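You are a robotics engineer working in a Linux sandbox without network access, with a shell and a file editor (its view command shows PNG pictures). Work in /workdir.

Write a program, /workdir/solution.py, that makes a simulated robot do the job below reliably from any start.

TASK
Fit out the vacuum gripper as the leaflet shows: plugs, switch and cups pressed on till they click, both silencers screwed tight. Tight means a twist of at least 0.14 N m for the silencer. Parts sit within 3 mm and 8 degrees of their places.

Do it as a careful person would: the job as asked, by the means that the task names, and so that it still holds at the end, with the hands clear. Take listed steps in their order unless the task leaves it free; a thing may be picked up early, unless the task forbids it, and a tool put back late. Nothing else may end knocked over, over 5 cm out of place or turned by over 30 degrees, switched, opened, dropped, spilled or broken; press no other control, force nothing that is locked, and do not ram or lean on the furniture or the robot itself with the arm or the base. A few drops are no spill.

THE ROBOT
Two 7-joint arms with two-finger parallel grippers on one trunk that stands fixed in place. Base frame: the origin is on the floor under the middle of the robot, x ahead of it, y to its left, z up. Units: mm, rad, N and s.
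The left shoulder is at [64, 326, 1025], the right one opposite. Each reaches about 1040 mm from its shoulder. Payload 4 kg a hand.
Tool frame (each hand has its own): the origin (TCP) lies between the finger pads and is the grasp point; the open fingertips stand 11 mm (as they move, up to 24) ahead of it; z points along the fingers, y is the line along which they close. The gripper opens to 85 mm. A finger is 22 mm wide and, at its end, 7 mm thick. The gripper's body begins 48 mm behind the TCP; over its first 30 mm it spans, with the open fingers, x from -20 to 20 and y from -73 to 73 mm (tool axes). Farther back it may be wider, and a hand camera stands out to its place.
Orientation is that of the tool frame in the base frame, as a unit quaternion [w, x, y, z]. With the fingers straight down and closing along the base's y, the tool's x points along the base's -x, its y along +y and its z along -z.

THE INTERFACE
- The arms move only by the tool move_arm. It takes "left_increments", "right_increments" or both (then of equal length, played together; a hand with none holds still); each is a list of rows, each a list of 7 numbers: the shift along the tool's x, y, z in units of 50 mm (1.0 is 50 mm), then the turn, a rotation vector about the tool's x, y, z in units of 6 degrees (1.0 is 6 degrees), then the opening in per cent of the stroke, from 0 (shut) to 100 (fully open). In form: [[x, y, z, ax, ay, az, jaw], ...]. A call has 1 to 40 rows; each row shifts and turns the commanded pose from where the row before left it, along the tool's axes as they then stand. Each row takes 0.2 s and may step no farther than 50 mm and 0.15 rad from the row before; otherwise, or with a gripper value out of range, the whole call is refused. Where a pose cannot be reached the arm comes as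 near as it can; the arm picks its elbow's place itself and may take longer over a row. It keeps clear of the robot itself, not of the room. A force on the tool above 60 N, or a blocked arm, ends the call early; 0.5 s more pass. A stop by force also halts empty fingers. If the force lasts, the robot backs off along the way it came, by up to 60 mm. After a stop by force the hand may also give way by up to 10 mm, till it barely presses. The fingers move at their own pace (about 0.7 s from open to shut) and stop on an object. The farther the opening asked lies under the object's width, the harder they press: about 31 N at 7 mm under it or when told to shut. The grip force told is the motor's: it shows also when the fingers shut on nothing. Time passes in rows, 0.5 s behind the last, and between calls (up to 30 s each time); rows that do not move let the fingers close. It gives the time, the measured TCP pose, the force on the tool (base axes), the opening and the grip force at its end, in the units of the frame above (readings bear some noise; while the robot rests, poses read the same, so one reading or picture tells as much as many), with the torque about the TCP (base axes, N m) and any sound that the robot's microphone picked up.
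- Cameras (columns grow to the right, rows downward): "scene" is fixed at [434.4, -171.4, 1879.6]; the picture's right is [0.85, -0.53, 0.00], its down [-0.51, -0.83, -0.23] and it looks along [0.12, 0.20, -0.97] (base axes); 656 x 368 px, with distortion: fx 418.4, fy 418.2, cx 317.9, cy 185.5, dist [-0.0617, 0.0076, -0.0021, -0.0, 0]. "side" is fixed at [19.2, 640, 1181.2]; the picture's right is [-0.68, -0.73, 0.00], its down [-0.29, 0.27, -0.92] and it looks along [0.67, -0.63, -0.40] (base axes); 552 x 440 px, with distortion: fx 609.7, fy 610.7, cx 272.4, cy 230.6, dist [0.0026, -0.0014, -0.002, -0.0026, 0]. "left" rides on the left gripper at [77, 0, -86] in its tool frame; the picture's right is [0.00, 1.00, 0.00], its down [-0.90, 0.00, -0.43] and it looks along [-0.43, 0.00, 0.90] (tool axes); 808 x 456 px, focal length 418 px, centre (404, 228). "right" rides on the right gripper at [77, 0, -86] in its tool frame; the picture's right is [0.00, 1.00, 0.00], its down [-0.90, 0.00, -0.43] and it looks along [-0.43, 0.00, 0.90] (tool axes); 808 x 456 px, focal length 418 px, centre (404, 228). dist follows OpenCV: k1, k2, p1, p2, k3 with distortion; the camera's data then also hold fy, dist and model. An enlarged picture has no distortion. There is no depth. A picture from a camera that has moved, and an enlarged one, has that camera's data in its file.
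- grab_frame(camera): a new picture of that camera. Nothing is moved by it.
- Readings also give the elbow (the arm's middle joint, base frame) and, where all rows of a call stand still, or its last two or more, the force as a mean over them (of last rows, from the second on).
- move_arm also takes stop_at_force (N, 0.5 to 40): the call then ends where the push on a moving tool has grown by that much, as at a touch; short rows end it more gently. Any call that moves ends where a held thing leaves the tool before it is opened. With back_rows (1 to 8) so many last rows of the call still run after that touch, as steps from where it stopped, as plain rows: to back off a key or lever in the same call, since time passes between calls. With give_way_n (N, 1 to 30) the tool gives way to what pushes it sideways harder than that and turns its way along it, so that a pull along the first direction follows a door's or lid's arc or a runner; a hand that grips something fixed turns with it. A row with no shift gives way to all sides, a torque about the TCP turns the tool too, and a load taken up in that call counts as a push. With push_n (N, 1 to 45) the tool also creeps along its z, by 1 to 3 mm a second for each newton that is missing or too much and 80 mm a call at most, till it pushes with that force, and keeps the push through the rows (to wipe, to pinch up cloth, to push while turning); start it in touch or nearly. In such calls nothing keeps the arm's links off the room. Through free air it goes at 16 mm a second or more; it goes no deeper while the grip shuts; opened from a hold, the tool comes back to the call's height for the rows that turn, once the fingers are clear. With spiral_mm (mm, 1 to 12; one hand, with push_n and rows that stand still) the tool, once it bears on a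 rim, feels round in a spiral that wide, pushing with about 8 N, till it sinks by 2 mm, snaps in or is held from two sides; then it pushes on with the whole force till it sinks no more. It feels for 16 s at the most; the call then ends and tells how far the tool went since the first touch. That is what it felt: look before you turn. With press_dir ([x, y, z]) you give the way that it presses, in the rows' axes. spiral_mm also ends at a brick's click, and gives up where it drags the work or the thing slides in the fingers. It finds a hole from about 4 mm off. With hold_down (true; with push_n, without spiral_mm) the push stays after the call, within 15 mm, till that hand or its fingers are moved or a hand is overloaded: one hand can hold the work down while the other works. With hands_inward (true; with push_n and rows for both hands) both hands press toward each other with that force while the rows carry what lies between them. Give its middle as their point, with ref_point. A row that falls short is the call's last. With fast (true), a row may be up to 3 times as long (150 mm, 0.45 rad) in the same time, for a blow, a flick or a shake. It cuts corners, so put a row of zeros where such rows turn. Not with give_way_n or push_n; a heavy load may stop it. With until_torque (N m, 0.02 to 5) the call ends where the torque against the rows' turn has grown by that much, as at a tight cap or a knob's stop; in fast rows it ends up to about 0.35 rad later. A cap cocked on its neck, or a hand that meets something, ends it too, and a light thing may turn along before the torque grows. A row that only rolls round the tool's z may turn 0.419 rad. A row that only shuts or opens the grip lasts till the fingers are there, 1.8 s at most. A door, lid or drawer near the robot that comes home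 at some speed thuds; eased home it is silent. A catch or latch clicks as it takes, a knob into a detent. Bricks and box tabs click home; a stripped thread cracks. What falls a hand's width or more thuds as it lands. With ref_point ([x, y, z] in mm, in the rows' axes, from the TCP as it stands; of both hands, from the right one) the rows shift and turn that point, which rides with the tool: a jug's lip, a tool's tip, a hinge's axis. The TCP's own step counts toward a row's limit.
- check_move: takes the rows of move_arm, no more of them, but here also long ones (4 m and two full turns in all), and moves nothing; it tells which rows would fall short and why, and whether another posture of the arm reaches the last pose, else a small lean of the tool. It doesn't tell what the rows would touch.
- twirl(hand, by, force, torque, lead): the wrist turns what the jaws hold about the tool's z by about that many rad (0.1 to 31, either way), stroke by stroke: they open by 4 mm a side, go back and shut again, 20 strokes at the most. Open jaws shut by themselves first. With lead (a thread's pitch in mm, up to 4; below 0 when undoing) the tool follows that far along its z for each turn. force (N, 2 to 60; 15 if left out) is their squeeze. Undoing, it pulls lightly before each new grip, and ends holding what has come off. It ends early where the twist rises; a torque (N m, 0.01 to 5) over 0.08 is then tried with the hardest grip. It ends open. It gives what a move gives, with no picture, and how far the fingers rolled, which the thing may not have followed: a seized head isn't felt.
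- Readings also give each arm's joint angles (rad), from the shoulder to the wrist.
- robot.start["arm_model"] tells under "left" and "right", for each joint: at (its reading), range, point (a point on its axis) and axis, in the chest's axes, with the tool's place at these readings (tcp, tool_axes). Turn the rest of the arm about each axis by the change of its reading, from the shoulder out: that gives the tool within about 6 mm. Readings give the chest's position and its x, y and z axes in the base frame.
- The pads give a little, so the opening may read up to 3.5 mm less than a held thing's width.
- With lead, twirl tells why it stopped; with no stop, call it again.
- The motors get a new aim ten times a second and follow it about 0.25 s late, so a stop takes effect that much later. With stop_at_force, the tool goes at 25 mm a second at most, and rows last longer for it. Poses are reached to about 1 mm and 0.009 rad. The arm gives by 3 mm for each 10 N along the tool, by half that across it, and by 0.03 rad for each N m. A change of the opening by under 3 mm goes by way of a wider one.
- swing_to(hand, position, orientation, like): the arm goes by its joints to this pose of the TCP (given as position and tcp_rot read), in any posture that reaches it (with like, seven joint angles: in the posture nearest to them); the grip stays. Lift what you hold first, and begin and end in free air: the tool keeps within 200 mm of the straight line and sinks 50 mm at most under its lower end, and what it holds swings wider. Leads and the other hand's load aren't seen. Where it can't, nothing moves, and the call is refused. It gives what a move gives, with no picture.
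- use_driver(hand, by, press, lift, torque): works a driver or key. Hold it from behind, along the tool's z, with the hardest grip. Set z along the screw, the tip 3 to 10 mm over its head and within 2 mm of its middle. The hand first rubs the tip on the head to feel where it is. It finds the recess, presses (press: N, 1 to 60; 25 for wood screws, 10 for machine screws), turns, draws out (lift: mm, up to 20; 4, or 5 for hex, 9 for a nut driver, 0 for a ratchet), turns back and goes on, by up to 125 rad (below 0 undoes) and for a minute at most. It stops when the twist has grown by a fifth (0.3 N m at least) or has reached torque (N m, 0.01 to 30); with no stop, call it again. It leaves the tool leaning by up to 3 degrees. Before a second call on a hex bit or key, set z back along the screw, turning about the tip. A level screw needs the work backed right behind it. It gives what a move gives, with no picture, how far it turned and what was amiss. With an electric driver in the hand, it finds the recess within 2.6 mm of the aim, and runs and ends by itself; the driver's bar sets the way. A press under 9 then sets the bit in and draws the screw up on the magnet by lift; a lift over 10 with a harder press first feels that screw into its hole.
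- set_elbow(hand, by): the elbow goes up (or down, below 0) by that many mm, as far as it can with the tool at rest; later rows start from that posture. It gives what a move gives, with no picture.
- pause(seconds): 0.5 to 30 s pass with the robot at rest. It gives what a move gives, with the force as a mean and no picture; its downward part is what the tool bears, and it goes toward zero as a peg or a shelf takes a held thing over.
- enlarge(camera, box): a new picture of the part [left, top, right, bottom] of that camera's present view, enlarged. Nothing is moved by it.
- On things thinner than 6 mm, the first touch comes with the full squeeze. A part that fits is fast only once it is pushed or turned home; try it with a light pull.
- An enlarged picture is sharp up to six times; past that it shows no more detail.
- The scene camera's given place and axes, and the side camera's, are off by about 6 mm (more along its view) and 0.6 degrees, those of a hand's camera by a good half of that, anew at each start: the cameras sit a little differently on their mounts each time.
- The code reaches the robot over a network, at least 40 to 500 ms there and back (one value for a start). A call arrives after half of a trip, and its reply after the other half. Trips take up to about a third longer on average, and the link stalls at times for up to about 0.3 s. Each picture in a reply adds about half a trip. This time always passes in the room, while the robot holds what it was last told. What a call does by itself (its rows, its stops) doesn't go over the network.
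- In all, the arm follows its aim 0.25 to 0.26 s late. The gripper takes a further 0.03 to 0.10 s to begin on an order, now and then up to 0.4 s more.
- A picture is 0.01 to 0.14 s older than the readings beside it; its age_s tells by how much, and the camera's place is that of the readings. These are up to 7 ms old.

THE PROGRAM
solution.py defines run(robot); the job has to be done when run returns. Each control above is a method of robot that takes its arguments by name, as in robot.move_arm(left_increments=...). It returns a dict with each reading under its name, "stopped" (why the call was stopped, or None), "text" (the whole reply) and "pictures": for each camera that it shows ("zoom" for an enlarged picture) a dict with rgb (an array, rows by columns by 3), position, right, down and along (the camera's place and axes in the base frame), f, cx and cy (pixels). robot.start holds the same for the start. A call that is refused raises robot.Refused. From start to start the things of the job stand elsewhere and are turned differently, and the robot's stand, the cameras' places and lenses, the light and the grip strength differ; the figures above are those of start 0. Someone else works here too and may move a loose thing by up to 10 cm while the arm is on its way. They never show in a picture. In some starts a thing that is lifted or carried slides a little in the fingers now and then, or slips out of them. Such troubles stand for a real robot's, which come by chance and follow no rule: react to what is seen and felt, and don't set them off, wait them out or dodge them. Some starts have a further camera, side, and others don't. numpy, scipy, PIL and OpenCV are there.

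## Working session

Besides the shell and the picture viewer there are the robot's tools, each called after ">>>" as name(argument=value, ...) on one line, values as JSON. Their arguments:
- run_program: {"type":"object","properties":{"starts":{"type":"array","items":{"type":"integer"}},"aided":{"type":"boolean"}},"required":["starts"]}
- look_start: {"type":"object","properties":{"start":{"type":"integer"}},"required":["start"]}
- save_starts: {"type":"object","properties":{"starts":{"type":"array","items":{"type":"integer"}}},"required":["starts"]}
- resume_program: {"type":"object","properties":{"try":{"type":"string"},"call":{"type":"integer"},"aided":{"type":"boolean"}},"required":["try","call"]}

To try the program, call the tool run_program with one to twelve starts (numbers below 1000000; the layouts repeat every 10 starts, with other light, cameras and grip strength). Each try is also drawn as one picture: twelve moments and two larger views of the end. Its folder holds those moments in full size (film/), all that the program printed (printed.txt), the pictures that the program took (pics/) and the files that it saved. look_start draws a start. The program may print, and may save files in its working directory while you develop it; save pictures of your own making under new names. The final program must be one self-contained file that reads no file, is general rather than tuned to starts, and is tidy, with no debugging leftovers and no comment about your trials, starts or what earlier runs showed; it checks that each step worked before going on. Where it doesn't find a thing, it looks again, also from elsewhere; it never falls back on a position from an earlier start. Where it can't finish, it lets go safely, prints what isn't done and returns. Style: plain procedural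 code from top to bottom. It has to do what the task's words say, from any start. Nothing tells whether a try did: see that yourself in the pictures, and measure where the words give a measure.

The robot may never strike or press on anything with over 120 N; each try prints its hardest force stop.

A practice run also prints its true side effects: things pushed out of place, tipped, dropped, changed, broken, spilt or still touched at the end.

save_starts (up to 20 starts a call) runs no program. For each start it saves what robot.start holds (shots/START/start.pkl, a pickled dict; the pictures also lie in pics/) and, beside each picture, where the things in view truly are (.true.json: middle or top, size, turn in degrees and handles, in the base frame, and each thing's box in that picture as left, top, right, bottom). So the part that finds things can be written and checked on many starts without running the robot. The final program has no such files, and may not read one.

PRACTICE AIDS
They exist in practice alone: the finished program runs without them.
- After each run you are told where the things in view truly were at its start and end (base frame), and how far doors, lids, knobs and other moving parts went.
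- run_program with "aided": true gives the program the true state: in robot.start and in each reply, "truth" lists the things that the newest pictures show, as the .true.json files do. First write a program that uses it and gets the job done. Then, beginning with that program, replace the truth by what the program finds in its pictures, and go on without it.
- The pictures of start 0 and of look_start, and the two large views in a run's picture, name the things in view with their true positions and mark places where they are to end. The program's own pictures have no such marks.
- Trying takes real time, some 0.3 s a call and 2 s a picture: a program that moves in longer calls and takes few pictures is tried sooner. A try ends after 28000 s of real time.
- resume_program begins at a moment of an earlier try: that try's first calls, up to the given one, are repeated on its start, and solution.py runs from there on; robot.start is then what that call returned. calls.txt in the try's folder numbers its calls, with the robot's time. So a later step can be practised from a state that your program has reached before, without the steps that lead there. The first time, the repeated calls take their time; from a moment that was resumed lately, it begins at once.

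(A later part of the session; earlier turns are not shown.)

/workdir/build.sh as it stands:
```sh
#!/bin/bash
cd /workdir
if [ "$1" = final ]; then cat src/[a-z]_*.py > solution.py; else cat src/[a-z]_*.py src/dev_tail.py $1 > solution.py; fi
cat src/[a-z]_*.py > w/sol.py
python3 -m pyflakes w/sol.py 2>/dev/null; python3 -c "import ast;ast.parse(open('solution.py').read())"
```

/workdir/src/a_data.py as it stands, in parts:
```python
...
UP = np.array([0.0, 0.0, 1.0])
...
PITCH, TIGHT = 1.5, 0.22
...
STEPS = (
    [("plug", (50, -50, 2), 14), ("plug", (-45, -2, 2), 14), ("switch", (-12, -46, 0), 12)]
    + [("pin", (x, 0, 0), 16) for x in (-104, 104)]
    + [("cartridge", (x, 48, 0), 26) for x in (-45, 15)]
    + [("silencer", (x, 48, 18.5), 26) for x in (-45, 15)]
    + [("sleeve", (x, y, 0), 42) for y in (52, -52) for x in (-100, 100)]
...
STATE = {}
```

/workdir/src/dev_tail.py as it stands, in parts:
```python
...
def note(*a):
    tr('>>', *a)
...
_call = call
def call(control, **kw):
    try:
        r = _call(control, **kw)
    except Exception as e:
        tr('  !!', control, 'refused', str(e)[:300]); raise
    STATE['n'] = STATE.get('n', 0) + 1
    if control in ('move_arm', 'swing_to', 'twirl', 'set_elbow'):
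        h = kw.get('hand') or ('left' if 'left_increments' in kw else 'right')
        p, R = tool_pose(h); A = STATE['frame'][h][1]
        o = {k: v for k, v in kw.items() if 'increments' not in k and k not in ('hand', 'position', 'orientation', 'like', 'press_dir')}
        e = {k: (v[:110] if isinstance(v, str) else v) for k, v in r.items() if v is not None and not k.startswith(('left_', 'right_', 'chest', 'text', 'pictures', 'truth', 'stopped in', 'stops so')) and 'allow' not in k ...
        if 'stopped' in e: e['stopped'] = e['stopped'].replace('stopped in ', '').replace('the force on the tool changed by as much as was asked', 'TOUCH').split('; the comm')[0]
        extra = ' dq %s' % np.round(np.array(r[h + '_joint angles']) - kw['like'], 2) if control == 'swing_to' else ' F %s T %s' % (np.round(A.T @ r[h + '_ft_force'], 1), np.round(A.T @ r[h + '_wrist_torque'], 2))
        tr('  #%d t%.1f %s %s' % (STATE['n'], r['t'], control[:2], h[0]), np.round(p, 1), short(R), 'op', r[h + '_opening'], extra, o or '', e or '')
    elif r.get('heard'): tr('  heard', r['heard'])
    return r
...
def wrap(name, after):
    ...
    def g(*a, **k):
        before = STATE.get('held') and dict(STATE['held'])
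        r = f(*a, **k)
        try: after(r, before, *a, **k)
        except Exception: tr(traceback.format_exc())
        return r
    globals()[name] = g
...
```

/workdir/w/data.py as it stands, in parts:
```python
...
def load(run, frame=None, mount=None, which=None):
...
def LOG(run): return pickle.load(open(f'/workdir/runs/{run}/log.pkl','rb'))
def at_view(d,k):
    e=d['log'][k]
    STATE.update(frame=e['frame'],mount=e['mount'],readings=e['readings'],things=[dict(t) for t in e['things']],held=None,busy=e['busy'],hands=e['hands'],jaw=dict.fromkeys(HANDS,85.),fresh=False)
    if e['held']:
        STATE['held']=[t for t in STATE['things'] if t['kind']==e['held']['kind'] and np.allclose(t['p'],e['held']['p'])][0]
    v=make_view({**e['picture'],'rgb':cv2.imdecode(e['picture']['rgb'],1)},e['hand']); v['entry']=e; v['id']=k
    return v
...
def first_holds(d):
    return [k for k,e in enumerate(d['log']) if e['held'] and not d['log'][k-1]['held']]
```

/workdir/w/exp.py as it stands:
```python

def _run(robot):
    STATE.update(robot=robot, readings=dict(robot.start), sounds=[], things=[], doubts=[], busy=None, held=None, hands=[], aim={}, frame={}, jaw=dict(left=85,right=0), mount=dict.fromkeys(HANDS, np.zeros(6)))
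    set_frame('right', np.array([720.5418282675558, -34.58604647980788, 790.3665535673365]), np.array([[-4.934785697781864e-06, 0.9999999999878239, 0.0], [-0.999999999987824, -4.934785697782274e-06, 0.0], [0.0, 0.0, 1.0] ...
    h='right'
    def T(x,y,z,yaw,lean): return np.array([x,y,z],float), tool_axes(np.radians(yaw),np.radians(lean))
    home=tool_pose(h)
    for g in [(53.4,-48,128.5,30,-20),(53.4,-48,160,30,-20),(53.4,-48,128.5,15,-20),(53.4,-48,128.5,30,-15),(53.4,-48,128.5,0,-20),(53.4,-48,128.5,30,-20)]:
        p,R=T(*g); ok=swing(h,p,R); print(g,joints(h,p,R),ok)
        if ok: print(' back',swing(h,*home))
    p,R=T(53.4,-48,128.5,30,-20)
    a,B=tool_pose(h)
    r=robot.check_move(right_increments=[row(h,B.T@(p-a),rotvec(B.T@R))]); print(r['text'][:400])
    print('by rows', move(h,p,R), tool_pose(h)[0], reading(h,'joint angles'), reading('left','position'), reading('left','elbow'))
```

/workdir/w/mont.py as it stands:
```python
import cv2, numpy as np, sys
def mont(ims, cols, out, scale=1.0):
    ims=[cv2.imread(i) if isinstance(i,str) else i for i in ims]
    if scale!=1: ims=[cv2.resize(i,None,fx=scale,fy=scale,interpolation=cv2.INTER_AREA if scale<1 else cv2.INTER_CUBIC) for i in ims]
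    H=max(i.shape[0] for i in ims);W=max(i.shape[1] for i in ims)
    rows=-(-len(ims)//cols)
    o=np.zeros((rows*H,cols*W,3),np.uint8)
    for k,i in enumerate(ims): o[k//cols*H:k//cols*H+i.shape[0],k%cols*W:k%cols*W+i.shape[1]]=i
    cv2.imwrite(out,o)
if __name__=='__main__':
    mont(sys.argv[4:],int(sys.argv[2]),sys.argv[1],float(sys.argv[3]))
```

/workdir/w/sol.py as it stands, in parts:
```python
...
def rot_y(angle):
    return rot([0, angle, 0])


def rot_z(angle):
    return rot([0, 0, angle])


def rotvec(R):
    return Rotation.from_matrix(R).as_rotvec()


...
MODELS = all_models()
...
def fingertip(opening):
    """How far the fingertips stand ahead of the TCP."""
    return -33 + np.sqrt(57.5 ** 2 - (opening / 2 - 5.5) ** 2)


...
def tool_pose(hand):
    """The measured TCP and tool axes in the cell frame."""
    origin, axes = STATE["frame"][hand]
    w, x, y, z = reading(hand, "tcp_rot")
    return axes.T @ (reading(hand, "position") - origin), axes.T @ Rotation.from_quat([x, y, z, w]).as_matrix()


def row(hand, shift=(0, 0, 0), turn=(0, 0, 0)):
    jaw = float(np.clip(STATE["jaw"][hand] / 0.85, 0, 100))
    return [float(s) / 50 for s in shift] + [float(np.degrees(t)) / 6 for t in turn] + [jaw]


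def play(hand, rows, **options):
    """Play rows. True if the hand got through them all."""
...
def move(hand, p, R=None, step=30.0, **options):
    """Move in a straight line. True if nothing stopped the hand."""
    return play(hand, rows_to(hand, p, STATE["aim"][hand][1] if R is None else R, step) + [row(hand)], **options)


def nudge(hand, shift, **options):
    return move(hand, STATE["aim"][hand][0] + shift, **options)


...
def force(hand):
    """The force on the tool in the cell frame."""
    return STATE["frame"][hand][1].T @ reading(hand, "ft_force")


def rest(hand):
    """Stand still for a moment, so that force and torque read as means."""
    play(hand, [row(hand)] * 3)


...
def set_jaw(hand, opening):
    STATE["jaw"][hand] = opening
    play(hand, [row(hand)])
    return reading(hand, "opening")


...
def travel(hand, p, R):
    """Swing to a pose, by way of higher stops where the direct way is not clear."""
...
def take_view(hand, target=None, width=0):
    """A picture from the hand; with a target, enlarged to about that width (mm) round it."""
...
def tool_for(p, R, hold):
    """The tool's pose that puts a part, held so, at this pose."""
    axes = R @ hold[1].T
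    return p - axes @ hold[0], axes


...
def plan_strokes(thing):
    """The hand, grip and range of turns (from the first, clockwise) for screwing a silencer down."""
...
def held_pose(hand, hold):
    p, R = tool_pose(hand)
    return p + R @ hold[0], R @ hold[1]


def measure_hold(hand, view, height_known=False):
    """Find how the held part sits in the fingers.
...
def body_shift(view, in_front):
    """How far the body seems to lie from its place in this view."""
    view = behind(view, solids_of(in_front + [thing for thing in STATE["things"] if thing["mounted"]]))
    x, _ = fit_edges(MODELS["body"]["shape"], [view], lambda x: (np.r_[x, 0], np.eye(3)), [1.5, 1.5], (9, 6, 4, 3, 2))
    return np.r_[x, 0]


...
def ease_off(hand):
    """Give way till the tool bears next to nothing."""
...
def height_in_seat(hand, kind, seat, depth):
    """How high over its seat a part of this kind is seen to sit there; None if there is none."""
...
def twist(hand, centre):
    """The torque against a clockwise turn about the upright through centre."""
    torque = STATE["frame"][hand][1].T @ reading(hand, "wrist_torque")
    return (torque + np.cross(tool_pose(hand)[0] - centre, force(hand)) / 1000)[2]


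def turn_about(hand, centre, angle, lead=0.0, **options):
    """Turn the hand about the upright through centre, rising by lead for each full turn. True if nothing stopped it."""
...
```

```bash
cd /workdir/w && cat > h6.py <<'E'
from data import *
d=LOG('012_start7')
STATE['missed']=[]
def true_c(kind,p,hand):
    o,A=STATE['frame'][hand]; best=None
    for t in STATE['readings'].get('truth') or []:
        if kind in t['name'] and 'centre' in t:
            c=A.T@(np.array(t['centre'])-o)-[0.1,-0.8,-0.3]
            if best is None or np.linalg.norm(c-p)<np.linalg.norm(best-p): best=c
    return best
for k in first_holds(d):
    v=at_view(d,k); h=STATE['held']; hand=v['hand']; h0=h['hold']; m=MODELS[h['kind']]['middle']
    p,R=held_pose(hand,h0); tc=true_c(h['kind'],p+R@m,hand); tR=tool_pose(hand)[1]
    if tc is None: tc=p+R@m
    out=[]
    t0=time.time()
    for dz,dx,piv in ((0,0,0),(5,0,0),(0,3,0),(3,0,10),(0,0,-6)):
        pad=np.array([0,0,fingertip(h['width'])-8])
        h['hold']=(pad+rot_y(-np.radians(piv))@(h0[0]-pad)-[dx,0,dz], rot_y(-np.radians(piv))@h0[1])
        measure_hold(hand,v)
        p,R=held_pose(hand,h['hold'])
        out.append('%s %4.1f'%(np.round((p+R@m-tc)@tR,1), np.degrees(rotvec(h['hold'][1]@h0[1].T)[1])))
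    p,R=held_pose(hand,h0)
    print(k,h['kind'][:4],np.round((p+R@m-tc)@tR,1),'|',' | '.join(out),'%.1fs'%((time.time()-t0)/5))
E
python3 h6.py
```

```text
25 plug [-1.  -0.1 -0.3] | [-1.1 -0.2  0.9] -0.4 | [-0.9 -0.2  1. ]  1.9 | [-3.1 -0.1  4.3]  5.0 | [-1.3 -0.2  1.5]  2.3 | [-0.7 -0.2  0.8]  1.7 0.3s
29 plug [-1.8 -0.1  0.5] | [-0.7 -0.   0.5]  0.0 | [-1.5  0.   2.1]  3.5 | [-3.7  0.1  5.4]  6.2 | [-1.9  0.1  2.6]  3.9 | [-1.3 -0.   1.7]  3.2 0.3s
33 swit [0. 0. 0.] | [ 0.4  0.4 -0.1]  0.0 | [ 0.8  0.4 -0.5]  0.4 | [-2.6  0.3  3.2] -1.3 | [0.1 0.4 0.3]  0.0 | [0.1 0.4 0.3]  0.0 0.4s
37 pin [-0.1  0.2 -0.5] | [ 0.2  0.4 -0.4]  0.0 | [-1.2  0.4  1.2]  1.7 | [-3.7  0.7  5.1]  2.7 | [-1.3  0.4  1.5]  1.8 | [0.8 0.1 2.8] 10.6 0.3s
49 pin [-1.2 -0.3  0.4] | [-0.5 -0.3  0.4]  0.0 | [-1.3 -0.3  1.4]  0.7 | [-2.6 -0.3  8.4] 17.6 | [-0.9 -0.2 10.5] 23.8 | [ 0.  -0.2  4.5] 14.6 0.3s
53 cart [-1.6  0.2 -0.6] | [-2.3  0.3  1.9] -3.4 | [-2.   0.3  1.5] -3.6 | [-4.7  0.4  5.9] -0.6 | [-2.5  0.4  2.5] -2.2 | [-1.3  0.2  2.5]  1.2 0.3s
58 cart [ 0.4 -0.2  0.2] | [ 0.5 -0.2  0.2] -0.0 | [-0.2 -0.2 -1. ] -4.1 | [-2.2 -0.2  3.6]  1.7 | [-0.9 -0.2 -0.4] -4.6 | [-0.5 -0.1 -0.6] -3.9 0.3s
62 sile [ 0.6 -0.3 -1.1] | [ 0.7 -0.5 -1.1]  0.0 | [ 0.6 -0.5 -0.2]  1.1 | [ 0.7 -0.5 -1.1]  0.0 | [ 0.1 -0.5  0.3]  0.8 | [ 0.7 -0.5 -0.3]  1.1 0.4s
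67 sile [ 0.1 -0.7 -1.4] | [ 0.8 -0.8 -1.4] -0.0 | [ 0.1 -0.7 -0. ]  0.4 | [ 0.8 -0.8 -1.4] -0.0 | [-0.4 -0.7  0.6]  0.3 | [ 0.1 -0.7 -0.1]  0.3 0.4s
72 slee [ 1.  -0.6 -1.6] | [ 0.7 -0.5 -1.6]  0.0 | [ 0.7 -0.3 -1.6]  2.2 | [-2.1 -0.3  3.6]  1.8 | [ 0.7 -0.5 -2.1] -3.1 | [ 0.9 -0.3 -1.8]  2.2 0.2s
80 slee [ 1.7 -0.  -0.7] | [ 1.6  0.  -2.2]  2.2 | [ 1.4  0.  -1.9]  2.5 | [-1.4  0.1  3.1]  2.4 | [ 1.1  0.  -0.8]  0.6 | [ 1.6  0.  -2.2]  2.1 0.3s
88 slee [-0.5 -0.1 -0. ] | [-0.6  0.1  3.1]  1.7 | [-0.7  0.1  3.3]  1.9 | [-3.6  0.   7.7]  3.8 | [-1.2  0.2  4. ]  2.2 | [ 0.7  0.2 -0. ]  6.0 0.3s
95 slee [-0.4 -0.4 -1.1] | [ 0.9 -0.4 -1.1]  0.0 | [-0.5 -0.4  2.6]  1.1 | [-3.4 -0.3  7.2]  3.2 | [-1.  -0.4  3.2]  1.3 | [-0.4 -0.4  2.4]  0.7 0.3s
99 slee [ 0.8 -0.4 -1.1] | [ 2.  -0.4 -1.1] -0.0 | [ 0.9 -0.4  1.1] -0.9 | [-2.1 -0.2  4.9]  2.7 | [ 0.4 -0.4 -0.7] -3.9 | [ 0.9 -0.2 -0.2]  6.0 0.3s
107 slee [ 0.7 -0.7 -0.4] | [ 1.4 -0.6 -0.4]  0.0 | [ 0.6 -0.6  0.8]  1.0 | [-2.4 -0.5  5.5]  3.1 | [ 0.1 -0.6  1.9]  1.4 | [ 0.9 -0.5 -0.4]  6.0 0.3s
115 slee [ 0.7 -0.5 -0.7] | [ 0.6 -0.5 -0.7]  0.0 | [ 0.9 -0.5 -0.5] -1.9 | [-2.4 -0.4  3.9]  2.6 | [ 0.4 -0.5 -2.2] -3.4 | [-0.1 -0.4 -0.7]  6.0 0.3s
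127 slee [ 0.5 -0.1 -0.5] | [ 0.9 -0.  -0.5] -0.0 | [0.5 0.  0.2]  0.1 | [-2.6 -0.1  4.8]  2.6 | [-0.1  0.1  1.1]  0.6 | [ 0.2  0.2 -0.5]  6.0 0.3s
135 slee [-0.  -0.9 -1.1] | [-0.  -0.7  2.3]  1.2 | [-0.2 -0.7  2.6]  1.5 | [ 1.9 -0.8 -1.1] -0.0 | [-0.7 -0.7  3.4]  1.8 | [-0.  -0.7  2.3]  1.2 0.3s
139 slee [ 0.4 -0.1 -1.9] | [ 2.3 -0.4 -2.6]  0.0 | [ 1.3 -0.1 -1.7] 18.3 | [-0.7 -0.2  3.1]  2.9 | [ 0.9 -0.2 -1. ] 18.8 | [ 1.2 -0.1 -1.5] 18.2 0.3s
143 cup [-1.1 -0.  -0.1] | [-1.1 -0.2  1.5]  0.0 | [-1.1 -0.2  1.5] -0.0 | [ 0.4 -0.3 -0.1]  0.0 | [-2.4 -0.1  2.5] -8.6 | [-1.1 -0.2  1.5]  0.0 0.4s
147 cup [-0.  -0.1  0.7] | [-0.1 -0.1  0.7]  0.0 | [-0.  -0.1  0.6]  0.2 | [-0.1 -0.1  0.7]  0.0 | [-0.6 -0.1  1.1] -0.6 | [-0.  -0.1  0.5]  0.2 0.4s
151 cup [ 0.1 -0.4 -0.5] | [ 0.5 -0.3 -0.5]  0.0 | [ 0.1 -0.3 -0. ] -0.2 | [ 0.5 -0.3 -0.5]  0.0 | [-0.5 -0.3  0.5] -0.5 | [ 0.  -0.3  0. ] -0.2 0.4s
155 cup [-0.6  0.3 -1. ] | [ 0.8  0.1 -1.2]  0.0 | [ 0.3  0.1 -0.6] -0.1 | [ 1.2  0.1 -1.8]  0.0 | [-0.4  0.2  0.3] -0.4 | [-0.4  0.2  0.4] -0.4 0.4s
```

```bash
cd /workdir && ./build.sh && grep -n "def " src/h_work.py | tr '\n' ' ' && sed -n 405,412p runs/012_start7/calls.txt | cut -c1-150 && python3 - <<'E'
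import pickle
d=pickle.load(open('/workdir/runs/012_start7/log.pkl','rb'))
print([(n,len(s)) for n,s in d['snaps']])
s=pickle.loads(d['snaps'][8][1]); print(s.keys())
E
```

```text
5:def forget(thing): 13:def among_others(view, thing): 21:def neighbours_stay(view, thing): 27:def turned_round(view, kind, p, R): 36:def found_again(view, thing, must_show): 55:def leave(hand, way): 61:def reach_for(plan): 89:def pick(plan): 115:def still_held(hand): 128:def held_pose(hand, hold): 133:def measure_hold(hand, view, height_known=False): 143:    def changed(x): 146:    def best_fit(slides, pivots, spread): 168:def body_shift(view, in_front): 175:def look_at_held(hand): 179:def bring(hand, goal, hover): 203:def ease_off(hand): 212:def let_go(hand, opening): 218:def set_down(hand, goals): 242:def clicked(): 248:def press_down(hand, p, depth, most): 265:def press_home(hand, p, R, depth): 284:def height_in_seat(hand, kind, seat, depth): 295:def seat_held(hand, seat, depth): 318:def mount(hand, seat, depth): 342:def fit_part(kind, seat, depth): 364:def twist(hand, centre): 370:def turn_about(hand, centre, angle, lead=0.0, **options): 375:    def pose(a): 383:def screw_tight(thing): 405 925.7 s move_arm
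406 927.1 s pause
407 927.6 s enlarge
408 929.8 s move_arm
409 932.7 s move_arm
410 938.9 s swing_to
411 940.9 s move_arm
412 942.3 s pause
[(73, 5564), (110, 5747), (147, 5929), (174, 6094), (237, 6319), (287, 6259), (344, 6433), (376, 6607), (408, 6781), (445, 6781), (477, 6955), (498, 6955), (792, 7302), (838, 7303), (1240, 7483), (1269, 7657), (1295, 7838), (1322, 8011), (1353, 8184)]
dict_keys(['sounds', 'things', 'busy', 'held', 'hands', 'stale', 'fresh', 'aim', 'frame', 'jaw', 'mount', 'n', 'met'])
```

```bash
cd /workdir && cat > w/mkresume.py <<'E'
# usage: mkresume.py run n [body.py]  -> w/exp.py
import sys,pickle,base64,zlib
run,n=sys.argv[1],int(sys.argv[2])
d=pickle.load(open(f'/workdir/runs/{run}/log.pkl','rb'))
s=[b for k,b in d['snaps'] if k==n][-1]
body=open(sys.argv[3]).read() if len(sys.argv)>3 else '''
def _run(robot):
    restore(robot)
    work(list(STEPS[sum(t['mounted'] for t in STATE['things']):]))
'''
open('/workdir/w/exp.py','w').write('''
def restore(robot):
    import base64, zlib
    STATE.update(missed=[], doubts=[])
    STATE.update(pickle.loads(zlib.decompress(base64.b64decode(%r))))
    STATE.update(robot=robot, readings=dict(robot.start))
'''%base64.b64encode(zlib.compress(s))+body)
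E
cat > w/e_screw.py <<'E'
def _run(robot):
    restore(robot)
    thing=[t for t in STATE['things'] if t['kind']=='silencer' and t['mounted']][-1]
    plan = plan_strokes(thing)
    hand, grip = plan["hand"], plan["grip"]
    opening, first = grip["width"] + 10, rot_z(plan["first"])
    set_jaw(hand, opening)
    travel(hand, *plan["way"][-1])
    p, R = tool_for(thing["p"], first, grip["hold"])
    move(hand, p + 25 * UP, R, stop_at_force=8)
    centre = thing["p"] + body_shift(take_view(hand, thing["p"] + 20 * UP, 120), [])
    turned=0; tight=False
    while turned<45 and not tight:
        p, R = tool_for(centre - UP * PITCH * turned / (2 * np.pi), first, grip["hold"])
        move(hand, p, R, step=4, stop_at_force=10)
        set_jaw(hand,0)
        ease_off(hand)
        angle=0
        for k in range(3):
            ok=turn_about(hand, centre, -1.2, PITCH, until_torque=0.1)
            rest(hand); load=twist(hand,centre)
            angle = (-rotvec(tool_pose(hand)[1] @ R.T)[2] + 0.5) % (2 * np.pi) - 0.5
            note('turned %.2f twist %.3f ok %s'%(turned+angle,load,ok), force(hand))
            if load>0.09: tight=True; break
        if tight:
            for k in range(25):
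                turn_about(hand, centre, -0.03, PITCH)
                rest(hand); load=twist(hand,centre)
                angle = (-rotvec(tool_pose(hand)[1] @ R.T)[2] + 0.5) % (2 * np.pi) - 0.5
                note('turned %.2f twist %.3f'%(turned+angle,load), force(hand), STATE['sounds'])
                if any('crack' in s for s in STATE['sounds']): break
        turned+=angle
        set_jaw(hand,opening)
        if not tight: turn_about(hand,centre,angle)
    nudge(hand,30*UP)
    height_in_seat(hand,'silencer',thing['p'],7.5)
E
python3 w/mkresume.py 012_start7 408 w/e_screw.py && ./build.sh w/exp.py
```

```text
(no output)
```

>>> resume_program(try="012_start7", call=408, aided=true)

```text
start 7: the program ran to its end; ended at 8719 s after 5614 calls; force stops 0; side effects: none; picture: runs/016_start7/film.png
truly, at the start (base frame, mm): spacer sleeve middle [637.0, -200.0, 755.0], turned 45.0 degrees; spacer sleeve middle [465.0, -279.0, 755.0], turned 9.0 degrees; spacer sleeve middle [376.0, -555.0, 755.0], turned -179.0 degrees; spacer sleeve middle [173.0, -715.0, 755.0], turned -156.0 degrees; pump cartridge middle [599.0, -374.0, 766.0], turned 159.0 degrees; locating pin middle [391.0, -484.0, 763.0], turned 117.0 degrees; pump cartridge middle [390.0, -409.0, 766.0], turned -23.0 degrees; locating pin middle [826.0, -350.0, 763.0], turned -10.0 degrees; suction cup middle [446.0, -395.0, 757.0], turned -123.0 degrees; suction cup middle [583.0, -244.0, 757.0], turned 123.0 degrees; suction cup middle [472.0, -704.0, 757.0], turned -11.0 degrees; suction cup middle [328.0, -398.0, 757.0], turned -80.0 degrees; silencer middle [646.0, -125.0, 762.0], turned 117.0 degrees; blanking plug middle [366.0, -803.0, 755.0], turned -42.0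 degrees; silencer middle [237.0, -587.0, 762.0], turned -46.0 degrees; blanking plug middle [295.0, -859.0, 755.0], turned 145.0 degrees
truly, at the end (base frame, mm): spacer sleeve middle [637.0, -200.0, 755.0], turned 45.0 degrees; spacer sleeve middle [465.0, -279.0, 755.0], turned 9.0 degrees; spacer sleeve middle [376.0, -555.0, 755.0], turned -179.0 degrees; spacer sleeve middle [173.0, -715.0, 755.0], turned -156.0 degrees; pump cartridge middle [585.0, -501.0, 816.0], turned 100.0 degrees; locating pin middle [446.0, -572.0, 813.0], turned 117.0 degrees; pump cartridge middle [543.0, -543.0, 816.0], turned -38.0 degrees; locating pin middle [593.0, -425.0, 813.0], turned -26.0 degrees; suction cup middle [446.0, -395.0, 757.0], turned -123.0 degrees; suction cup middle [583.0, -244.0, 757.0], turned 123.0 degrees; suction cup middle [472.0, -704.0, 757.0], turned -11.0 degrees; suction cup middle [328.0, -398.0, 757.0], turned -80.0 degrees; silencer middle [646.0, -125.0, 762.0], turned 117.0 degrees; blanking plug middle [449.0, -499.0, 807.0], turned -12.0 degrees; silencer middle [585.0, -501.0, 826.0], turned 2.0 degrees; blanking plug middle [550.0, -465.0, 807.0], turned -169.0 degrees
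cpu 22 calls 6022 views 2 t 8718 {}
```

```bash
cd /workdir && grep '>>' runs/016_start7/trace.txt | cut -c1-150 | head -70; grep -c '>>' runs/016_start7/trace.txt;  grep '>>' runs/016_start7/trace.txt | cut -c1-150 | tail -40
```

```text
>> STROKES call 408 ('right', (0, 0), array([ 0. ,  0. , 43.8]), (3.665191429188092))
>> shift [-0.31 -0.04] met 0.69
>> turned 1.20 twist 0.020 ok True [ 2.9  -2.33  0.7 ]
>> turned 2.40 twist 0.003 ok True [ 1.77 -3.89  1.2 ]
>> turned 3.60 twist 0.013 ok True [ 0.42 -2.97 -0.7 ]
>> turned 4.80 twist 0.000 ok True [ 2.4  -2.55  0.1 ]
>> turned 6.00 twist 0.029 ok True [-0.42 -2.97 -0.4 ]
>> turned 7.21 twist 0.032 ok True [ 2.62 -2.76  0.3 ]
>> turned 8.41 twist -0.011 ok True [ 1.2  -2.62  0.6 ]
>> turned 9.61 twist 0.009 ok True [-0.14 -4.1   0.6 ]
>> turned 10.81 twist 0.002 ok True [ 0.21 -4.45 -0.3 ]
>> turned 12.00 twist -0.050 ok True [ 0.21 -1.06 -1.  ]
>> turned 13.21 twist -0.010 ok True [ 1.49 -3.75  1.3 ]
>> turned 14.41 twist 0.001 ok True [ 1.91 -3.89  0.  ]
>> turned 15.61 twist 0.019 ok True [ 0.28 -1.41  0.4 ]
>> turned 16.80 twist 0.041 ok True [ 2.19 -5.3   0.  ]
>> turned 18.01 twist 0.002 ok True [ 1.63 -2.33  0.5 ]
>> turned 18.53 twist -0.130 ok False [ 0.42 -0.14  0.4 ]
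>> turned 18.58 twist -0.140 ok False [ 0.14 -0.42 -0.4 ]
>> turned 18.60 twist -0.081 ok False [-0.78 -0.07 -0.4 ]
>> turned 18.63 twist -0.141 ok False [-0.35 -1.06 -0.5 ]
>> turned 18.67 twist -0.151 ok False [-1.13 -0.85 -0.5 ]
>> turned 18.71 twist -0.230 ok False [-0.42  0.85  0.5 ]
>> turned 18.72 twist -0.250 ok False [0.21 0.07 0.4 ]
>> turned 18.75 twist -0.220 ok False [-0.42 -0.42  0.3 ]
>> turned 18.78 twist -0.080 ok False [ 0.21 -0.07  1.  ]
>> turned 18.79 twist -0.150 ok False [-0.35  0.07 -0.6 ]
>> turned 18.80 twist -0.110 ok False [ 0.21 -0.21  0.7 ]
>> turned 18.83 twist -0.180 ok False [ 0.14 -0.14  0.2 ]
>> turned 18.83 twist -0.200 ok False [-0.21 -0.49 -0.5 ]
>> turned 18.84 twist -0.039 ok False [-0.57  1.56 -0.3 ]
>> turned 18.87 twist -0.230 ok False [ 0.42  0.14 -0.6 ]
>> turned 18.87 twist -0.120 ok False [ 0.57 -0.57  0.3 ]
>> turned 18.88 twist -0.152 ok False [-1.56 -1.27  1.  ]
>> turned 18.91 twist -0.120 ok False [-0.07 -0.35  0.3 ]
>> turned 18.92 twist -0.071 ok False [ 0.07 -0.64  0.6 ]
>> turned 18.96 twist -0.161 ok False [-0.28 -0.71 -0.1 ]
>> turned 18.98 twist -0.161 ok False [-0.42 -0.42 -0.7 ]
>> turned 19.00 twist -0.140 ok False [-0.42  0.14  0.3 ]
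>> turned 19.03 twist -0.161 ok False [-0.78 -0.07 -0.7 ]
>> turned 19.04 twist -0.161 ok False [-0.85  0.14 -0.7 ]
>> turned 19.06 twist -0.159 ok False [ 0.57 -0.57 -0.2 ]
>> turned 19.09 twist -0.190 ok False [-0.92 -0.92  0.5 ]
>> turned 19.12 twist -0.079 ok False [ 0.57 -0.42 -0.1 ]
>> turned 19.14 twist -0.210 ok False [0.35 0.07 0.1 ]
>> turned 19.16 twist -0.160 ok False [-0.78  0.21  0.  ]
>> turned 19.17 twist -0.200 ok False [ 0.57 -0.42  0.1 ]
>> turned 19.18 twist -0.080 ok False [ 0.64 -0.78 -0.4 ]
>> turned 19.19 twist -0.120 ok False [-0.28 -0.71 -0.4 ]
>> turned 19.21 twist -0.170 ok False [0.49 0.07 0.  ]
>> turned 19.22 twist -0.160 ok False [ 0.21 -0.21 -0.6 ]
>> turned 19.25 twist -0.080 ok False [ 0.49  0.35 -0.4 ]
>> turned 19.26 twist -0.089 ok False [ 0.78 -1.06  0.4 ]
>> turned 19.28 twist -0.111 ok False [-0.85 -0.85 -0.6 ]
>> turned 19.30 twist -0.121 ok False [-1.91 -2.47  0.  ]
>> turned 19.32 twist -0.140 ok False [-0.14 -0.14 -0.2 ]
>> turned 19.33 twist -0.219 ok False [-0.21 -1.34  0.2 ]
>> turned 19.35 twist -0.239 ok False [ 0.57 -0.14 -0.3 ]
>> turned 19.39 twist -0.103 ok False [-2.12 -0.99 -0.2 ]
>> turned 19.40 twist -0.190 ok False [ 0.28  0.   -0.1 ]
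>> turned 19.42 twist -0.231 ok False [ 0.85 -0.85 -0.1 ]
>> turned 19.45 twist -0.119 ok False [0.35 0.78 0.5 ]
>> turned 19.46 twist -0.230 ok False [-0.28 -1.84  0.2 ]
>> turned 19.49 twist -0.229 ok False [1.27 0.42 1.5 ]
>> turned 19.52 twist -0.070 ok False [-0.28  0.42 -0.2 ]
>> turned 19.53 twist -0.171 ok False [ 0.49 -1.06 -1.1 ]
>> turned 19.56 twist -0.161 ok False [-0.14 -1.27  0.  ]
>> turned 19.58 twist -0.079 ok False [ 1.63  0.35 -0.5 ]
>> turned 19.60 twist -0.170 ok False [-0.07 -0.07  0.1 ]
>> turned 19.63 twist -0.070 ok False [ 0.07 -0.64 -0.2 ]
1564
>> turned 44.48 twist -0.141 ok False [-1.34 -0.35  0.1 ]
>> turned 44.50 twist -0.020 ok False [-0.35  0.07  0.2 ]
>> turned 44.51 twist -0.120 ok False [-0.71  0.42  0.6 ]
>> turned 44.52 twist -0.210 ok False [-0.42 -0.42  0.3 ]
>> turned 44.55 twist -0.081 ok False [-1.77  0.49 -0.1 ]
>> turned 44.57 twist -0.130 ok False [0.49 0.21 0.6 ]
>> turned 44.59 twist -0.171 ok False [-1.48 -0.64  0.2 ]
>> turned 44.62 twist -0.260 ok False [-1.06  0.21 -0.1 ]
>> turned 44.63 twist -0.050 ok False [ 0.21 -0.35  0.2 ]
>> turned 44.63 twist -0.040 ok False [-0.42 -0.    0.2 ]
>> turned 44.64 twist -0.040 ok False [ 0.28 -0.42  0.2 ]
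>> turned 44.65 twist -0.140 ok False [ 1.06 -0.49 -0.8 ]
>> turned 44.66 twist -0.051 ok False [-0.57 -0.42  0.3 ]
>> turned 44.67 twist -0.180 ok False [ 0.35  0.21 -0.5 ]
>> turned 44.68 twist -0.119 ok False [ 0.42 -0.85 -0.8 ]
>> turned 44.69 twist -0.151 ok False [-0.99 -0.71 -0.3 ]
>> turned 44.73 twist -0.251 ok False [-0.49 -0.07  0.1 ]
>> turned 44.74 twist -0.090 ok False [-0.28 -0.    0.1 ]
>> turned 44.76 twist -0.100 ok False [ 0.07  0.35 -0.3 ]
>> turned 44.77 twist -0.182 ok False [-2.12 -0.99 -0.5 ]
>> turned 44.77 twist -0.060 ok False [ 0.57 -0.28 -0.3 ]
>> turned 44.78 twist -0.090 ok False [-0.07  0.21  0.9 ]
>> turned 44.79 twist -0.040 ok False [0.49 0.21 0.9 ]
>> turned 44.79 twist -0.160 ok False [ 0.07 -0.07  0.1 ]
>> turned 44.81 twist -0.158 ok False [ 2.4   1.84 -0.1 ]
>> turned 44.84 twist -0.142 ok False [-2.12 -2.26  0.  ]
>> turned 44.86 twist -0.111 ok False [ 0.07 -1.06 -0.6 ]
>> turned 44.87 twist -0.150 ok False [-1.06 -0.49  0.2 ]
>> turned 44.88 twist -0.189 ok False [-0.78  0.92 -0.3 ]
>> turned 44.89 twist -0.200 ok False [ 0.28 -0.28 -0.3 ]
>> turned 44.91 twist -0.180 ok False [0.21 0.21 0.  ]
>> turned 44.93 twist -0.190 ok False [-0.14 -0.85 -0.1 ]
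>> turned 44.93 twist -0.061 ok False [-0.28 -0.85 -0.3 ]
>> turned 44.95 twist -0.070 ok False [ 0.28  0.   -0.4 ]
>> turned 44.96 twist -0.190 ok False [-0.71 -0.42  0.4 ]
>> turned 44.96 twist -0.080 ok False [ 0.07 -0.49 -0.1 ]
>> turned 44.97 twist -0.210 ok False [ 0.   -0.14 -0.6 ]
>> turned 45.00 twist -0.240 ok False [ 0.14 -0.14  0.2 ]
>> shift [-0.17  0.13] met 0.72
>> rise -5.0 score 0.35 TRUE-EST [ 0.6 -0.8 -4.8] tilt 0
```

```bash
cd /workdir && grep -n 'turned 18.01' runs/016_start7/trace.txt | head -1; awk '/turned 18.01/{f=1} f{print; n++} n>26{exit}' runs/016_start7/trace.txt | cut -c1-330; echo; grep -c heard runs/016_start7/trace.txt; grep heard runs/016_start7/trace.txt | head -5 | cut -c1-300; grep -o "'stopped': .*" runs/016_start7/trace.txt | sed 's/[0-9.]\+/N/g' | sort | uniq -c | sort -rn | head
```

```text
85:>> turned 18.01 twist 0.002 ok True [ 1.63 -2.33  0.5 ]
>> turned 18.01 twist 0.002 ok True [ 1.63 -2.33  0.5 ]
  #463 t1050.6 mo r [-45.5  48.4  62.1] y14 l-0 op 38.6  F [-0.1 -0.8  0.9] T [-0.    0.01  0.02]  
  #464 t1056.9 mo r [-44.9  48.6  62. ] y-140 l-0 op 38.6  F [0.6 0.6 0.1] T [-0.04  0.04  0.04]  
  #465 t1058.2 mo r [-44.8  48.5  61.9] y-140 l-0 op 38.6  F [-0.4 -0.4  0.2] T [ 0.03  0.01 -0.04] {'stop_at_force': 10} 
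  #466 t1059.7 mo r [-44.5  47.8  62.2] y-140 l-0 op 29.1  F [ 1.8 -2.9  0.8] T [-0.03 -0.    0.  ]  
  #467 t1061.1 mo r [-44.5  47.8  62.2] y-140 l-0 op 29.1  F [ 2.1 -0.1  0.5] T [-0.03 -0.04 -0.07]  
  #468 t1063.1 mo r [-44.4  47.4  62. ] y-170 l-0 op 28.9  F [ 0.6 -0.6 -0.1] T [-0.04  0.01 -0.13] {'until_torque': 0.1} {'stopped': 'row 6 (right hand): the torque grew by the amount asked'}
  #469 t1064.6 mo r [-44.4  47.4  62. ] y-170 l-0 op 28.9  F [ 0.4 -0.1  0.4] T [ 0.01  0.03 -0.13]  
     twist -0.130
>> turned 18.53 twist -0.130 ok False [ 0.42 -0.14  0.4 ]
  #470 t1065.9 mo r [-44.3  47.3  62. ] y-173 l-0 op 28.9  F [ 1.3 -0.4 -0.3] T [-0.01 -0.04 -0.11] {'until_torque': 0.1} {'stopped': 'row 2 (right hand): the torque grew by the amount asked'}
  #471 t1067.4 mo r [-44.3  47.3  62. ] y-173 l-0 op 28.9  F [ 0.1 -0.4 -0.4] T [-0.01  0.03 -0.14]  
     twist -0.140
>> turned 18.58 twist -0.140 ok False [ 0.14 -0.42 -0.4 ]
  #472 t1068.7 mo r [-44.3  47.3  62. ] y-174 l-0 op 28.9  F [-0.1 -0.5 -0.2] T [-0.03 -0.06 -0.09] {'until_torque': 0.1} {'stopped': 'row 2 (right hand): the torque grew by the amount asked'}
  #473 t1070.2 mo r [-44.3  47.3  62. ] y-174 l-0 op 28.9  F [-0.8 -0.1 -0.4] T [ 0.04 -0.04 -0.08]  
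     twist -0.081
>> turned 18.60 twist -0.081 ok False [-0.78 -0.07 -0.4 ]
  #474 t1071.5 mo r [-44.3  47.3  62. ] y-174 l-0 op 39.1  F [-0.1 -0.1  0.1] T [-0.    0.01  0.  ]  
  #475 t1073.7 mo r [-43.8  48.2  61.8] y-140 l-0 op 39.1  F [ 0.9  0.1 -0.4] T [-0.02  0.02  0.  ]  
  #476 t1075.2 mo r [-45.   48.2  57.1] y-140 l-0 op 39.1  F [0.1 0.6 0.2] T [ 0.04 -0.02 -0.04] {'stop_at_force': 10} 
  #477 t1076.8 mo r [-44.7  47.8  57.3] y-140 l-0 op 29.4  F [ 1.9 -1.3  1.7] T [-0.05 -0.05  0.01]  
  #478 t1078.1 mo r [-44.7  47.8  57.3] y-140 l-0 op 29.4  F [ 1.8 -1.3  0.7] T [-0.01 -0.03  0.  ]  
  #479 t1079.3 mo r [-44.8  47.4  57.3] y-142 l-0 op 29.4  F [ 0.2 -1.1  0. ] T [ 0.02  0.04 -0.12] {'until_torque': 0.1} {'stopped': 'row 2 (right hand): the torque grew by the amount asked'}
  #480 t1080.8 mo r [-44.8  47.4  57.3] y-142 l-0 op 29.4  F [-0.4 -1.1 -0.5] T [-0.01 -0.01 -0.14]  
     twist -0.141
>> turned 18.63 twist -0.141 ok False [-0.35 -1.06 -0.5 ]

0
   1545 'stopped': 'row N (right hand): the torque grew by the amount asked'}
```

```bash
cd /workdir && python3 - <<'E'
import pickle
d=pickle.load(open('runs/016_start7/log.pkl','rb'))
for e in d['log']:
    for t in e['readings'].get('truth',[]):
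        if 'silencer' in t['name']: print({k:v for k,v in t.items() if k not in ('box',)})
E
ls runs/016_start7; head -c 1500 runs/016_start7/printed.txt
```

```text
{'name': 'silencer', 'centre': [646.0, -125.0, 762.0], 'size': [30.0, 30.0, 44.0], 'yaw': 117.0, 'tilt': 0, 'foot_top_z': [740.0, 784.0]}
{'name': 'silencer', 'centre': [585.0, -501.0, 831.0], 'size': [30.0, 30.0, 44.0], 'yaw': -1.0, 'tilt': 0, 'foot_top_z': [809.0, 853.0]}
{'name': 'silencer', 'centre': [646.0, -125.0, 762.0], 'size': [30.0, 30.0, 44.0], 'yaw': 117.0, 'tilt': 0, 'foot_top_z': [740.0, 784.0]}
{'name': 'silencer', 'centre': [585.0, -501.0, 826.0], 'size': [30.0, 30.0, 44.0], 'yaw': 2.0, 'tilt': 0, 'foot_top_z': [804.0, 848.0]}
calls.txt
film
film.png
log.pkl
pics
printed.txt
solution.py
trace.txt
cpu 22 calls 6022 views 2 t 8718 {}
```

```bash
cd /workdir && python3 - <<'E'
def sub(f, a, b, n=1):
    s=open(f).read(); assert s.count(a)>=1, (f,a[:60]); open(f,'w').write(s.replace(a,b,n))
f='src/dev_tail.py'
sub(f,'''def call(control, **kw):
    try:''','''CAP = [2700]
class Capped(BaseException): pass
def call(control, **kw):
    if STATE['readings']['t'] - STATE['robot'].start['t'] + 0.3 * STATE.get('n', 0) * (STATE['robot'].start['t'] == 0) > CAP[0]: raise Capped('time cap')
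    try:''')
sub(f,'''    except Exception:
        print(traceback''','''    except (Exception, Capped):
        print(traceback''')
E
cat > w/e_screw.py <<'E'
CAP[0]=420
def yaw_now(hand):
    r=call('grab_frame',camera=hand)
    return [(t['yaw'],t['foot_top_z'][0]) for t in r['truth'] if 'silencer' in t['name'] and t['centre'][2]>800]
def _run(robot):
    restore(robot)
    thing=[t for t in STATE['things'] if t['kind']=='silencer' and t['mounted']][-1]
    plan = plan_strokes(thing)
    hand, grip = plan["hand"], plan["grip"]
    opening, first = grip["width"] + 10, rot_z(plan["first"])
    set_jaw(hand, opening)
    travel(hand, *plan["way"][-1])
    p, R = tool_for(thing["p"], first, grip["hold"])
    move(hand, p + 25 * UP, R, stop_at_force=8)
    centre = thing["p"] + np.array([-.3,0,0])
    turned=0
    def ang(): return (-rotvec(tool_pose(hand)[1] @ R.T)[2] + 0.5) % (2 * np.pi) - 0.5
    for stroke in range(6):
        p, R = tool_for(centre - UP * PITCH * turned / (2 * np.pi), first, grip["hold"])
        move(hand, p, R, step=4, stop_at_force=10)
        set_jaw(hand,0)
        if stroke==5: break
        turn_about(hand, centre, -3.6, PITCH)
        turned+=3.6
        set_jaw(hand,opening)
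        turn_about(hand,centre,3.6)
    note('start',yaw_now(hand))
    for k in range(22):
        turn_about(hand, centre, -0.1 if k<3 else -0.04, PITCH)
        a=twist(hand,centre); rest(hand); load=twist(hand,centre)
        note('turned %.3f twist %.3f %.3f'%(turned+ang(),a,load), force(hand), STATE['sounds'], yaw_now(hand))
        if STATE['sounds']: break
    set_jaw(hand,opening)
    note('open',yaw_now(hand))
    set_jaw(hand,0)
    play(hand,[row(hand,(0,0,0),(0,0,0.1))]*6,until_torque=0.1); print(STATE['readings']['text'])
    note('after fast', twist(hand,centre), yaw_now(hand))
    set_jaw(hand,opening)
    note('open',yaw_now(hand))
    print(call('twirl',hand=hand,by=1.0,torque=0.25,lead=1.5)['text'])
    note('twirled',yaw_now(hand))
E
python3 w/mkresume.py 012_start7 408 w/e_screw.py && ./build.sh w/exp.py
```

```text
(no output)
```

>>> resume_program(try="012_start7", call=408, aided=true)

```text
start 7: the program ran to its end; ended at 1119 s after 106 calls; force stops 0; side effects: none; picture: runs/017_start7/film.png
truly, at the start (base frame, mm): spacer sleeve middle [637.0, -200.0, 755.0], turned 45.0 degrees; spacer sleeve middle [465.0, -279.0, 755.0], turned 9.0 degrees; spacer sleeve middle [376.0, -555.0, 755.0], turned -179.0 degrees; spacer sleeve middle [173.0, -715.0, 755.0], turned -156.0 degrees; pump cartridge middle [599.0, -374.0, 766.0], turned 159.0 degrees; locating pin middle [391.0, -484.0, 763.0], turned 117.0 degrees; pump cartridge middle [390.0, -409.0, 766.0], turned -23.0 degrees; locating pin middle [826.0, -350.0, 763.0], turned -10.0 degrees; suction cup middle [446.0, -395.0, 757.0], turned -123.0 degrees; suction cup middle [583.0, -244.0, 757.0], turned 123.0 degrees; suction cup middle [472.0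, -704.0, 757.0], turned -11.0 degrees; suction cup middle [328.0, -398.0, 757.0], turned -80.0 degrees; silencer middle [646.0, -125.0, 762.0], turned 117.0 degrees; blanking plug middle [366.0, -803.0, 755.0], turned -42.0 degrees; silencer middle [237.0, -587.0, 762.0], turned -46.0 degrees; blanking plug middle [295.0, -859.0, 755.0], turned 145.0 degrees
truly, at the end (base frame, mm): spacer sleeve middle [637.0, -200.0, 755.0], turned 45.0 degrees; spacer sleeve middle [465.0, -279.0, 755.0], turned 9.0 degrees; spacer sleeve middle [376.0, -555.0, 755.0], turned -179.0 degrees; spacer sleeve middle [173.0, -715.0, 755.0], turned -156.0 degrees; pump cartridge middle [585.0, -501.0, 816.0], turned 100.0 degrees; locating pin middle [446.0, -572.0, 813.0], turned 117.0 degrees; pump cartridge middle [543.0, -543.0, 816.0], turned -38.0 degrees; locating pin middle [593.0, -425.0, 813.0], turned -26.0 degrees; suction cup middle [446.0, -395.0, 757.0], turned -123.0 degrees; suction cup middle [583.0, -244.0, 757.0], turned 123.0 degrees; suction cup middle [472.0, -704.0, 757.0], turned -11.0 degrees; suction cup middle [328.0, -398.0, 757.0], turned -80.0 degrees; silencer middle [646.0, -125.0, 762.0], turned 117.0 degrees; blanking plug middle [449.0, -499.0, 807.0], turned -12.0 degrees; silencer middle [585.0, -501.0, 826.0], turned 0.0 degrees; blanking plug middle [550.0, -465.0, 807.0], turned -169.0 degrees
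t: 1103.8
left_position: [420.5, 503.9, 1135.0]
left_tcp_rot: [-0.013, 0.973, 0.224, 0.05]
left_ft_force: [-0.8, -0.1, 0.1]
left_wrist_torque: [-0.01, 0.03, -0.03]
left_opening: 85.4
left_finger_force: 0.1
left_joint angles: [-0.459, 0.129, -0.007, 1.44, 0.003, 1.47, -0.002]
left_elbow: [105.1, 359.9, 1442.1]
right_position: [585.9, -500.5, 852.7]
right_tcp_rot: [-0.001, 0.978, 0.208, 0.002]
right_ft_force: [-0.6, 1.5, -1.0]
right_wrist_torque: [0.02, 0.01, -0.17]
right_opening: 29.3
right_finger_force: 39.8
right_joint angles: [-0.154, 0.761, 0.295, 1.396, -0.241, 1.019, 0.916]
right_elbow: [347.8, -379.5, 1328.5]
right joints allow a turn about the tool's z of: [4.538, -2.967]
chest position: [-0.1, 0.3, 1024.9]
chest axes: [[1.0, 0.0, 0.0], [0.0, 1.0, 0.0], [0.0, 0.0, 1.0]]
stopped in row 2 (right hand): the torque grew by the amount asked; the commanded pose is now the measured one
t: 1118.2
left_position: [420.5, 503.9, 1135.0]
left_tcp_rot: [-0.013, 0.973, 0.224, 0.05]
left_ft_force: [-0.4, 0.7, -1.0]
left_mean force: [-0.11, -0.01, 0.13]
left_wrist_torque: [0.01, 0.0, 0.0]
left_opening: 85.4
left_finger_force: 0.2
left_joint angles: [-0.459, 0.129, -0.007, 1.44, 0.003, 1.47, -0.002]
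left_elbow: [105.1, 359.9, 1442.1]
right_position: [586.0, -500.6, 852.9]
right_tcp_rot: [-0.001, 0.99, 0.142, 0.002]
right_ft_force: [0.1, 0.7, 0.4]
right_mean force: [-0.03, -0.05, -0.02]
right_wrist_torque: [-0.02, 0.03, 0.0]
right_opening: 42.8
right_finger_force: 0.2
right_joint angles: [-0.14, 0.763, 0.319, 1.396, -0.262, 1.021, 0.799]
right_elbow: [349.9, -375.8, 1328.2]
chest position: [-0.1, 0.3, 1024.9]
chest axes: [[1.0, 0.0, 0.0], [0.0, 1.0, 0.0], [0.0, 0.0, 1.0]]
fingers rolled: 0.035
strokes: 2
stopped: the twist at the wrist rose to the torque asked for
cpu 3 calls 514 views 0 t 1118 {}
```

```bash
cd /workdir && r=$(ls -d runs/* | tail -1) && echo $r && grep '>>' $r/trace.txt | cut -c1-150 | head -50
```

```text
runs/017_start7
>> STROKES call 408 ('right', (0, 0), array([ 0. ,  0. , 43.8]), (3.665191429188092))
>> start [(47.0, 804.0)]
>> turned 18.097 twist -0.050 -0.031 [ 0.35 -0.78  0.6 ] [] [(42.0, 804.0)]
>> turned 18.199 twist -0.012 -0.013 [ 0.99 -3.54  0.6 ] [] [(36.0, 804.0)]
>> turned 18.300 twist 0.008 -0.032 [ 0.85 -3.11  1.6 ] [] [(30.0, 804.0)]
>> turned 18.336 twist -0.023 0.017 [ 0.35 -2.9   2.3 ] [] [(28.0, 804.0)]
>> turned 18.378 twist -0.052 -0.024 [ 3.39 -4.67  2.2 ] [] [(26.0, 804.0)]
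>> turned 18.417 twist 0.020 0.009 [ 0.28 -0.71  2.4 ] [] [(24.0, 804.0)]
>> turned 18.460 twist 0.100 0.088 [ 0.28 -1.7   2.3 ] [] [(22.0, 804.0)]
>> turned 18.498 twist 0.079 0.090 [ 1.2  -0.78  2.4 ] [] [(20.0, 804.0)]
>> turned 18.537 twist 0.061 0.080 [ 1.56 -0.85  3.3 ] [] [(18.0, 804.0)]
>> turned 18.581 twist 0.169 0.018 [ 3.61 -3.89  4.5 ] [] [(15.0, 804.0)]
>> turned 18.614 twist 0.137 0.128 [ 0.99 -2.69  3.  ] [] [(14.0, 804.0)]
>> turned 18.656 twist 0.158 0.108 [ 2.26 -3.11  4.  ] [] [(11.0, 804.0)]
>> turned 18.699 twist 0.179 0.159 [ 2.62 -2.76  3.5 ] [] [(9.0, 804.0)]
>> turned 18.734 twist 0.210 0.081 [ 2.05 -0.35  3.1 ] [] [(8.0, 804.0)]
>> turned 18.777 twist 0.238 0.160 [ 2.9  -2.19  1.9 ] [] [(6.0, 804.0)]
>> turned 18.817 twist 0.219 0.118 [ 1.41 -2.55  1.5 ] [] [(4.0, 804.0)]
>> turned 18.857 twist 0.189 0.150 [ 3.04 -2.62  2.1 ] [] [(3.0, 804.0)]
>> turned 18.897 twist 0.271 0.180 [ 2.33 -1.63  1.2 ] [] [(1.0, 804.0)]
>> turned 18.935 twist 0.260 0.120 [ 3.32 -2.76  2.9 ] [] [(-1.0, 804.0)]
>> turned 18.968 twist 0.480 0.290 [ 2.4  -2.26  1.5 ] [] [(-2.0, 804.0)]
>> turned 18.999 twist 0.632 0.490 [ 2.47 -1.91  0.9 ] [] [(-2.0, 804.0)]
>> turned 19.048 twist 0.510 0.520 [ 0.99 -1.84  0.3 ] [] [(-2.0, 804.0)]
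>> open [(-1.0, 804.0)]
>> after fast -0.17016566589036 [(1.0, 804.0)]
>> open [(1.0, 804.0)]
>> twirled [(0.0, 804.0)]
```

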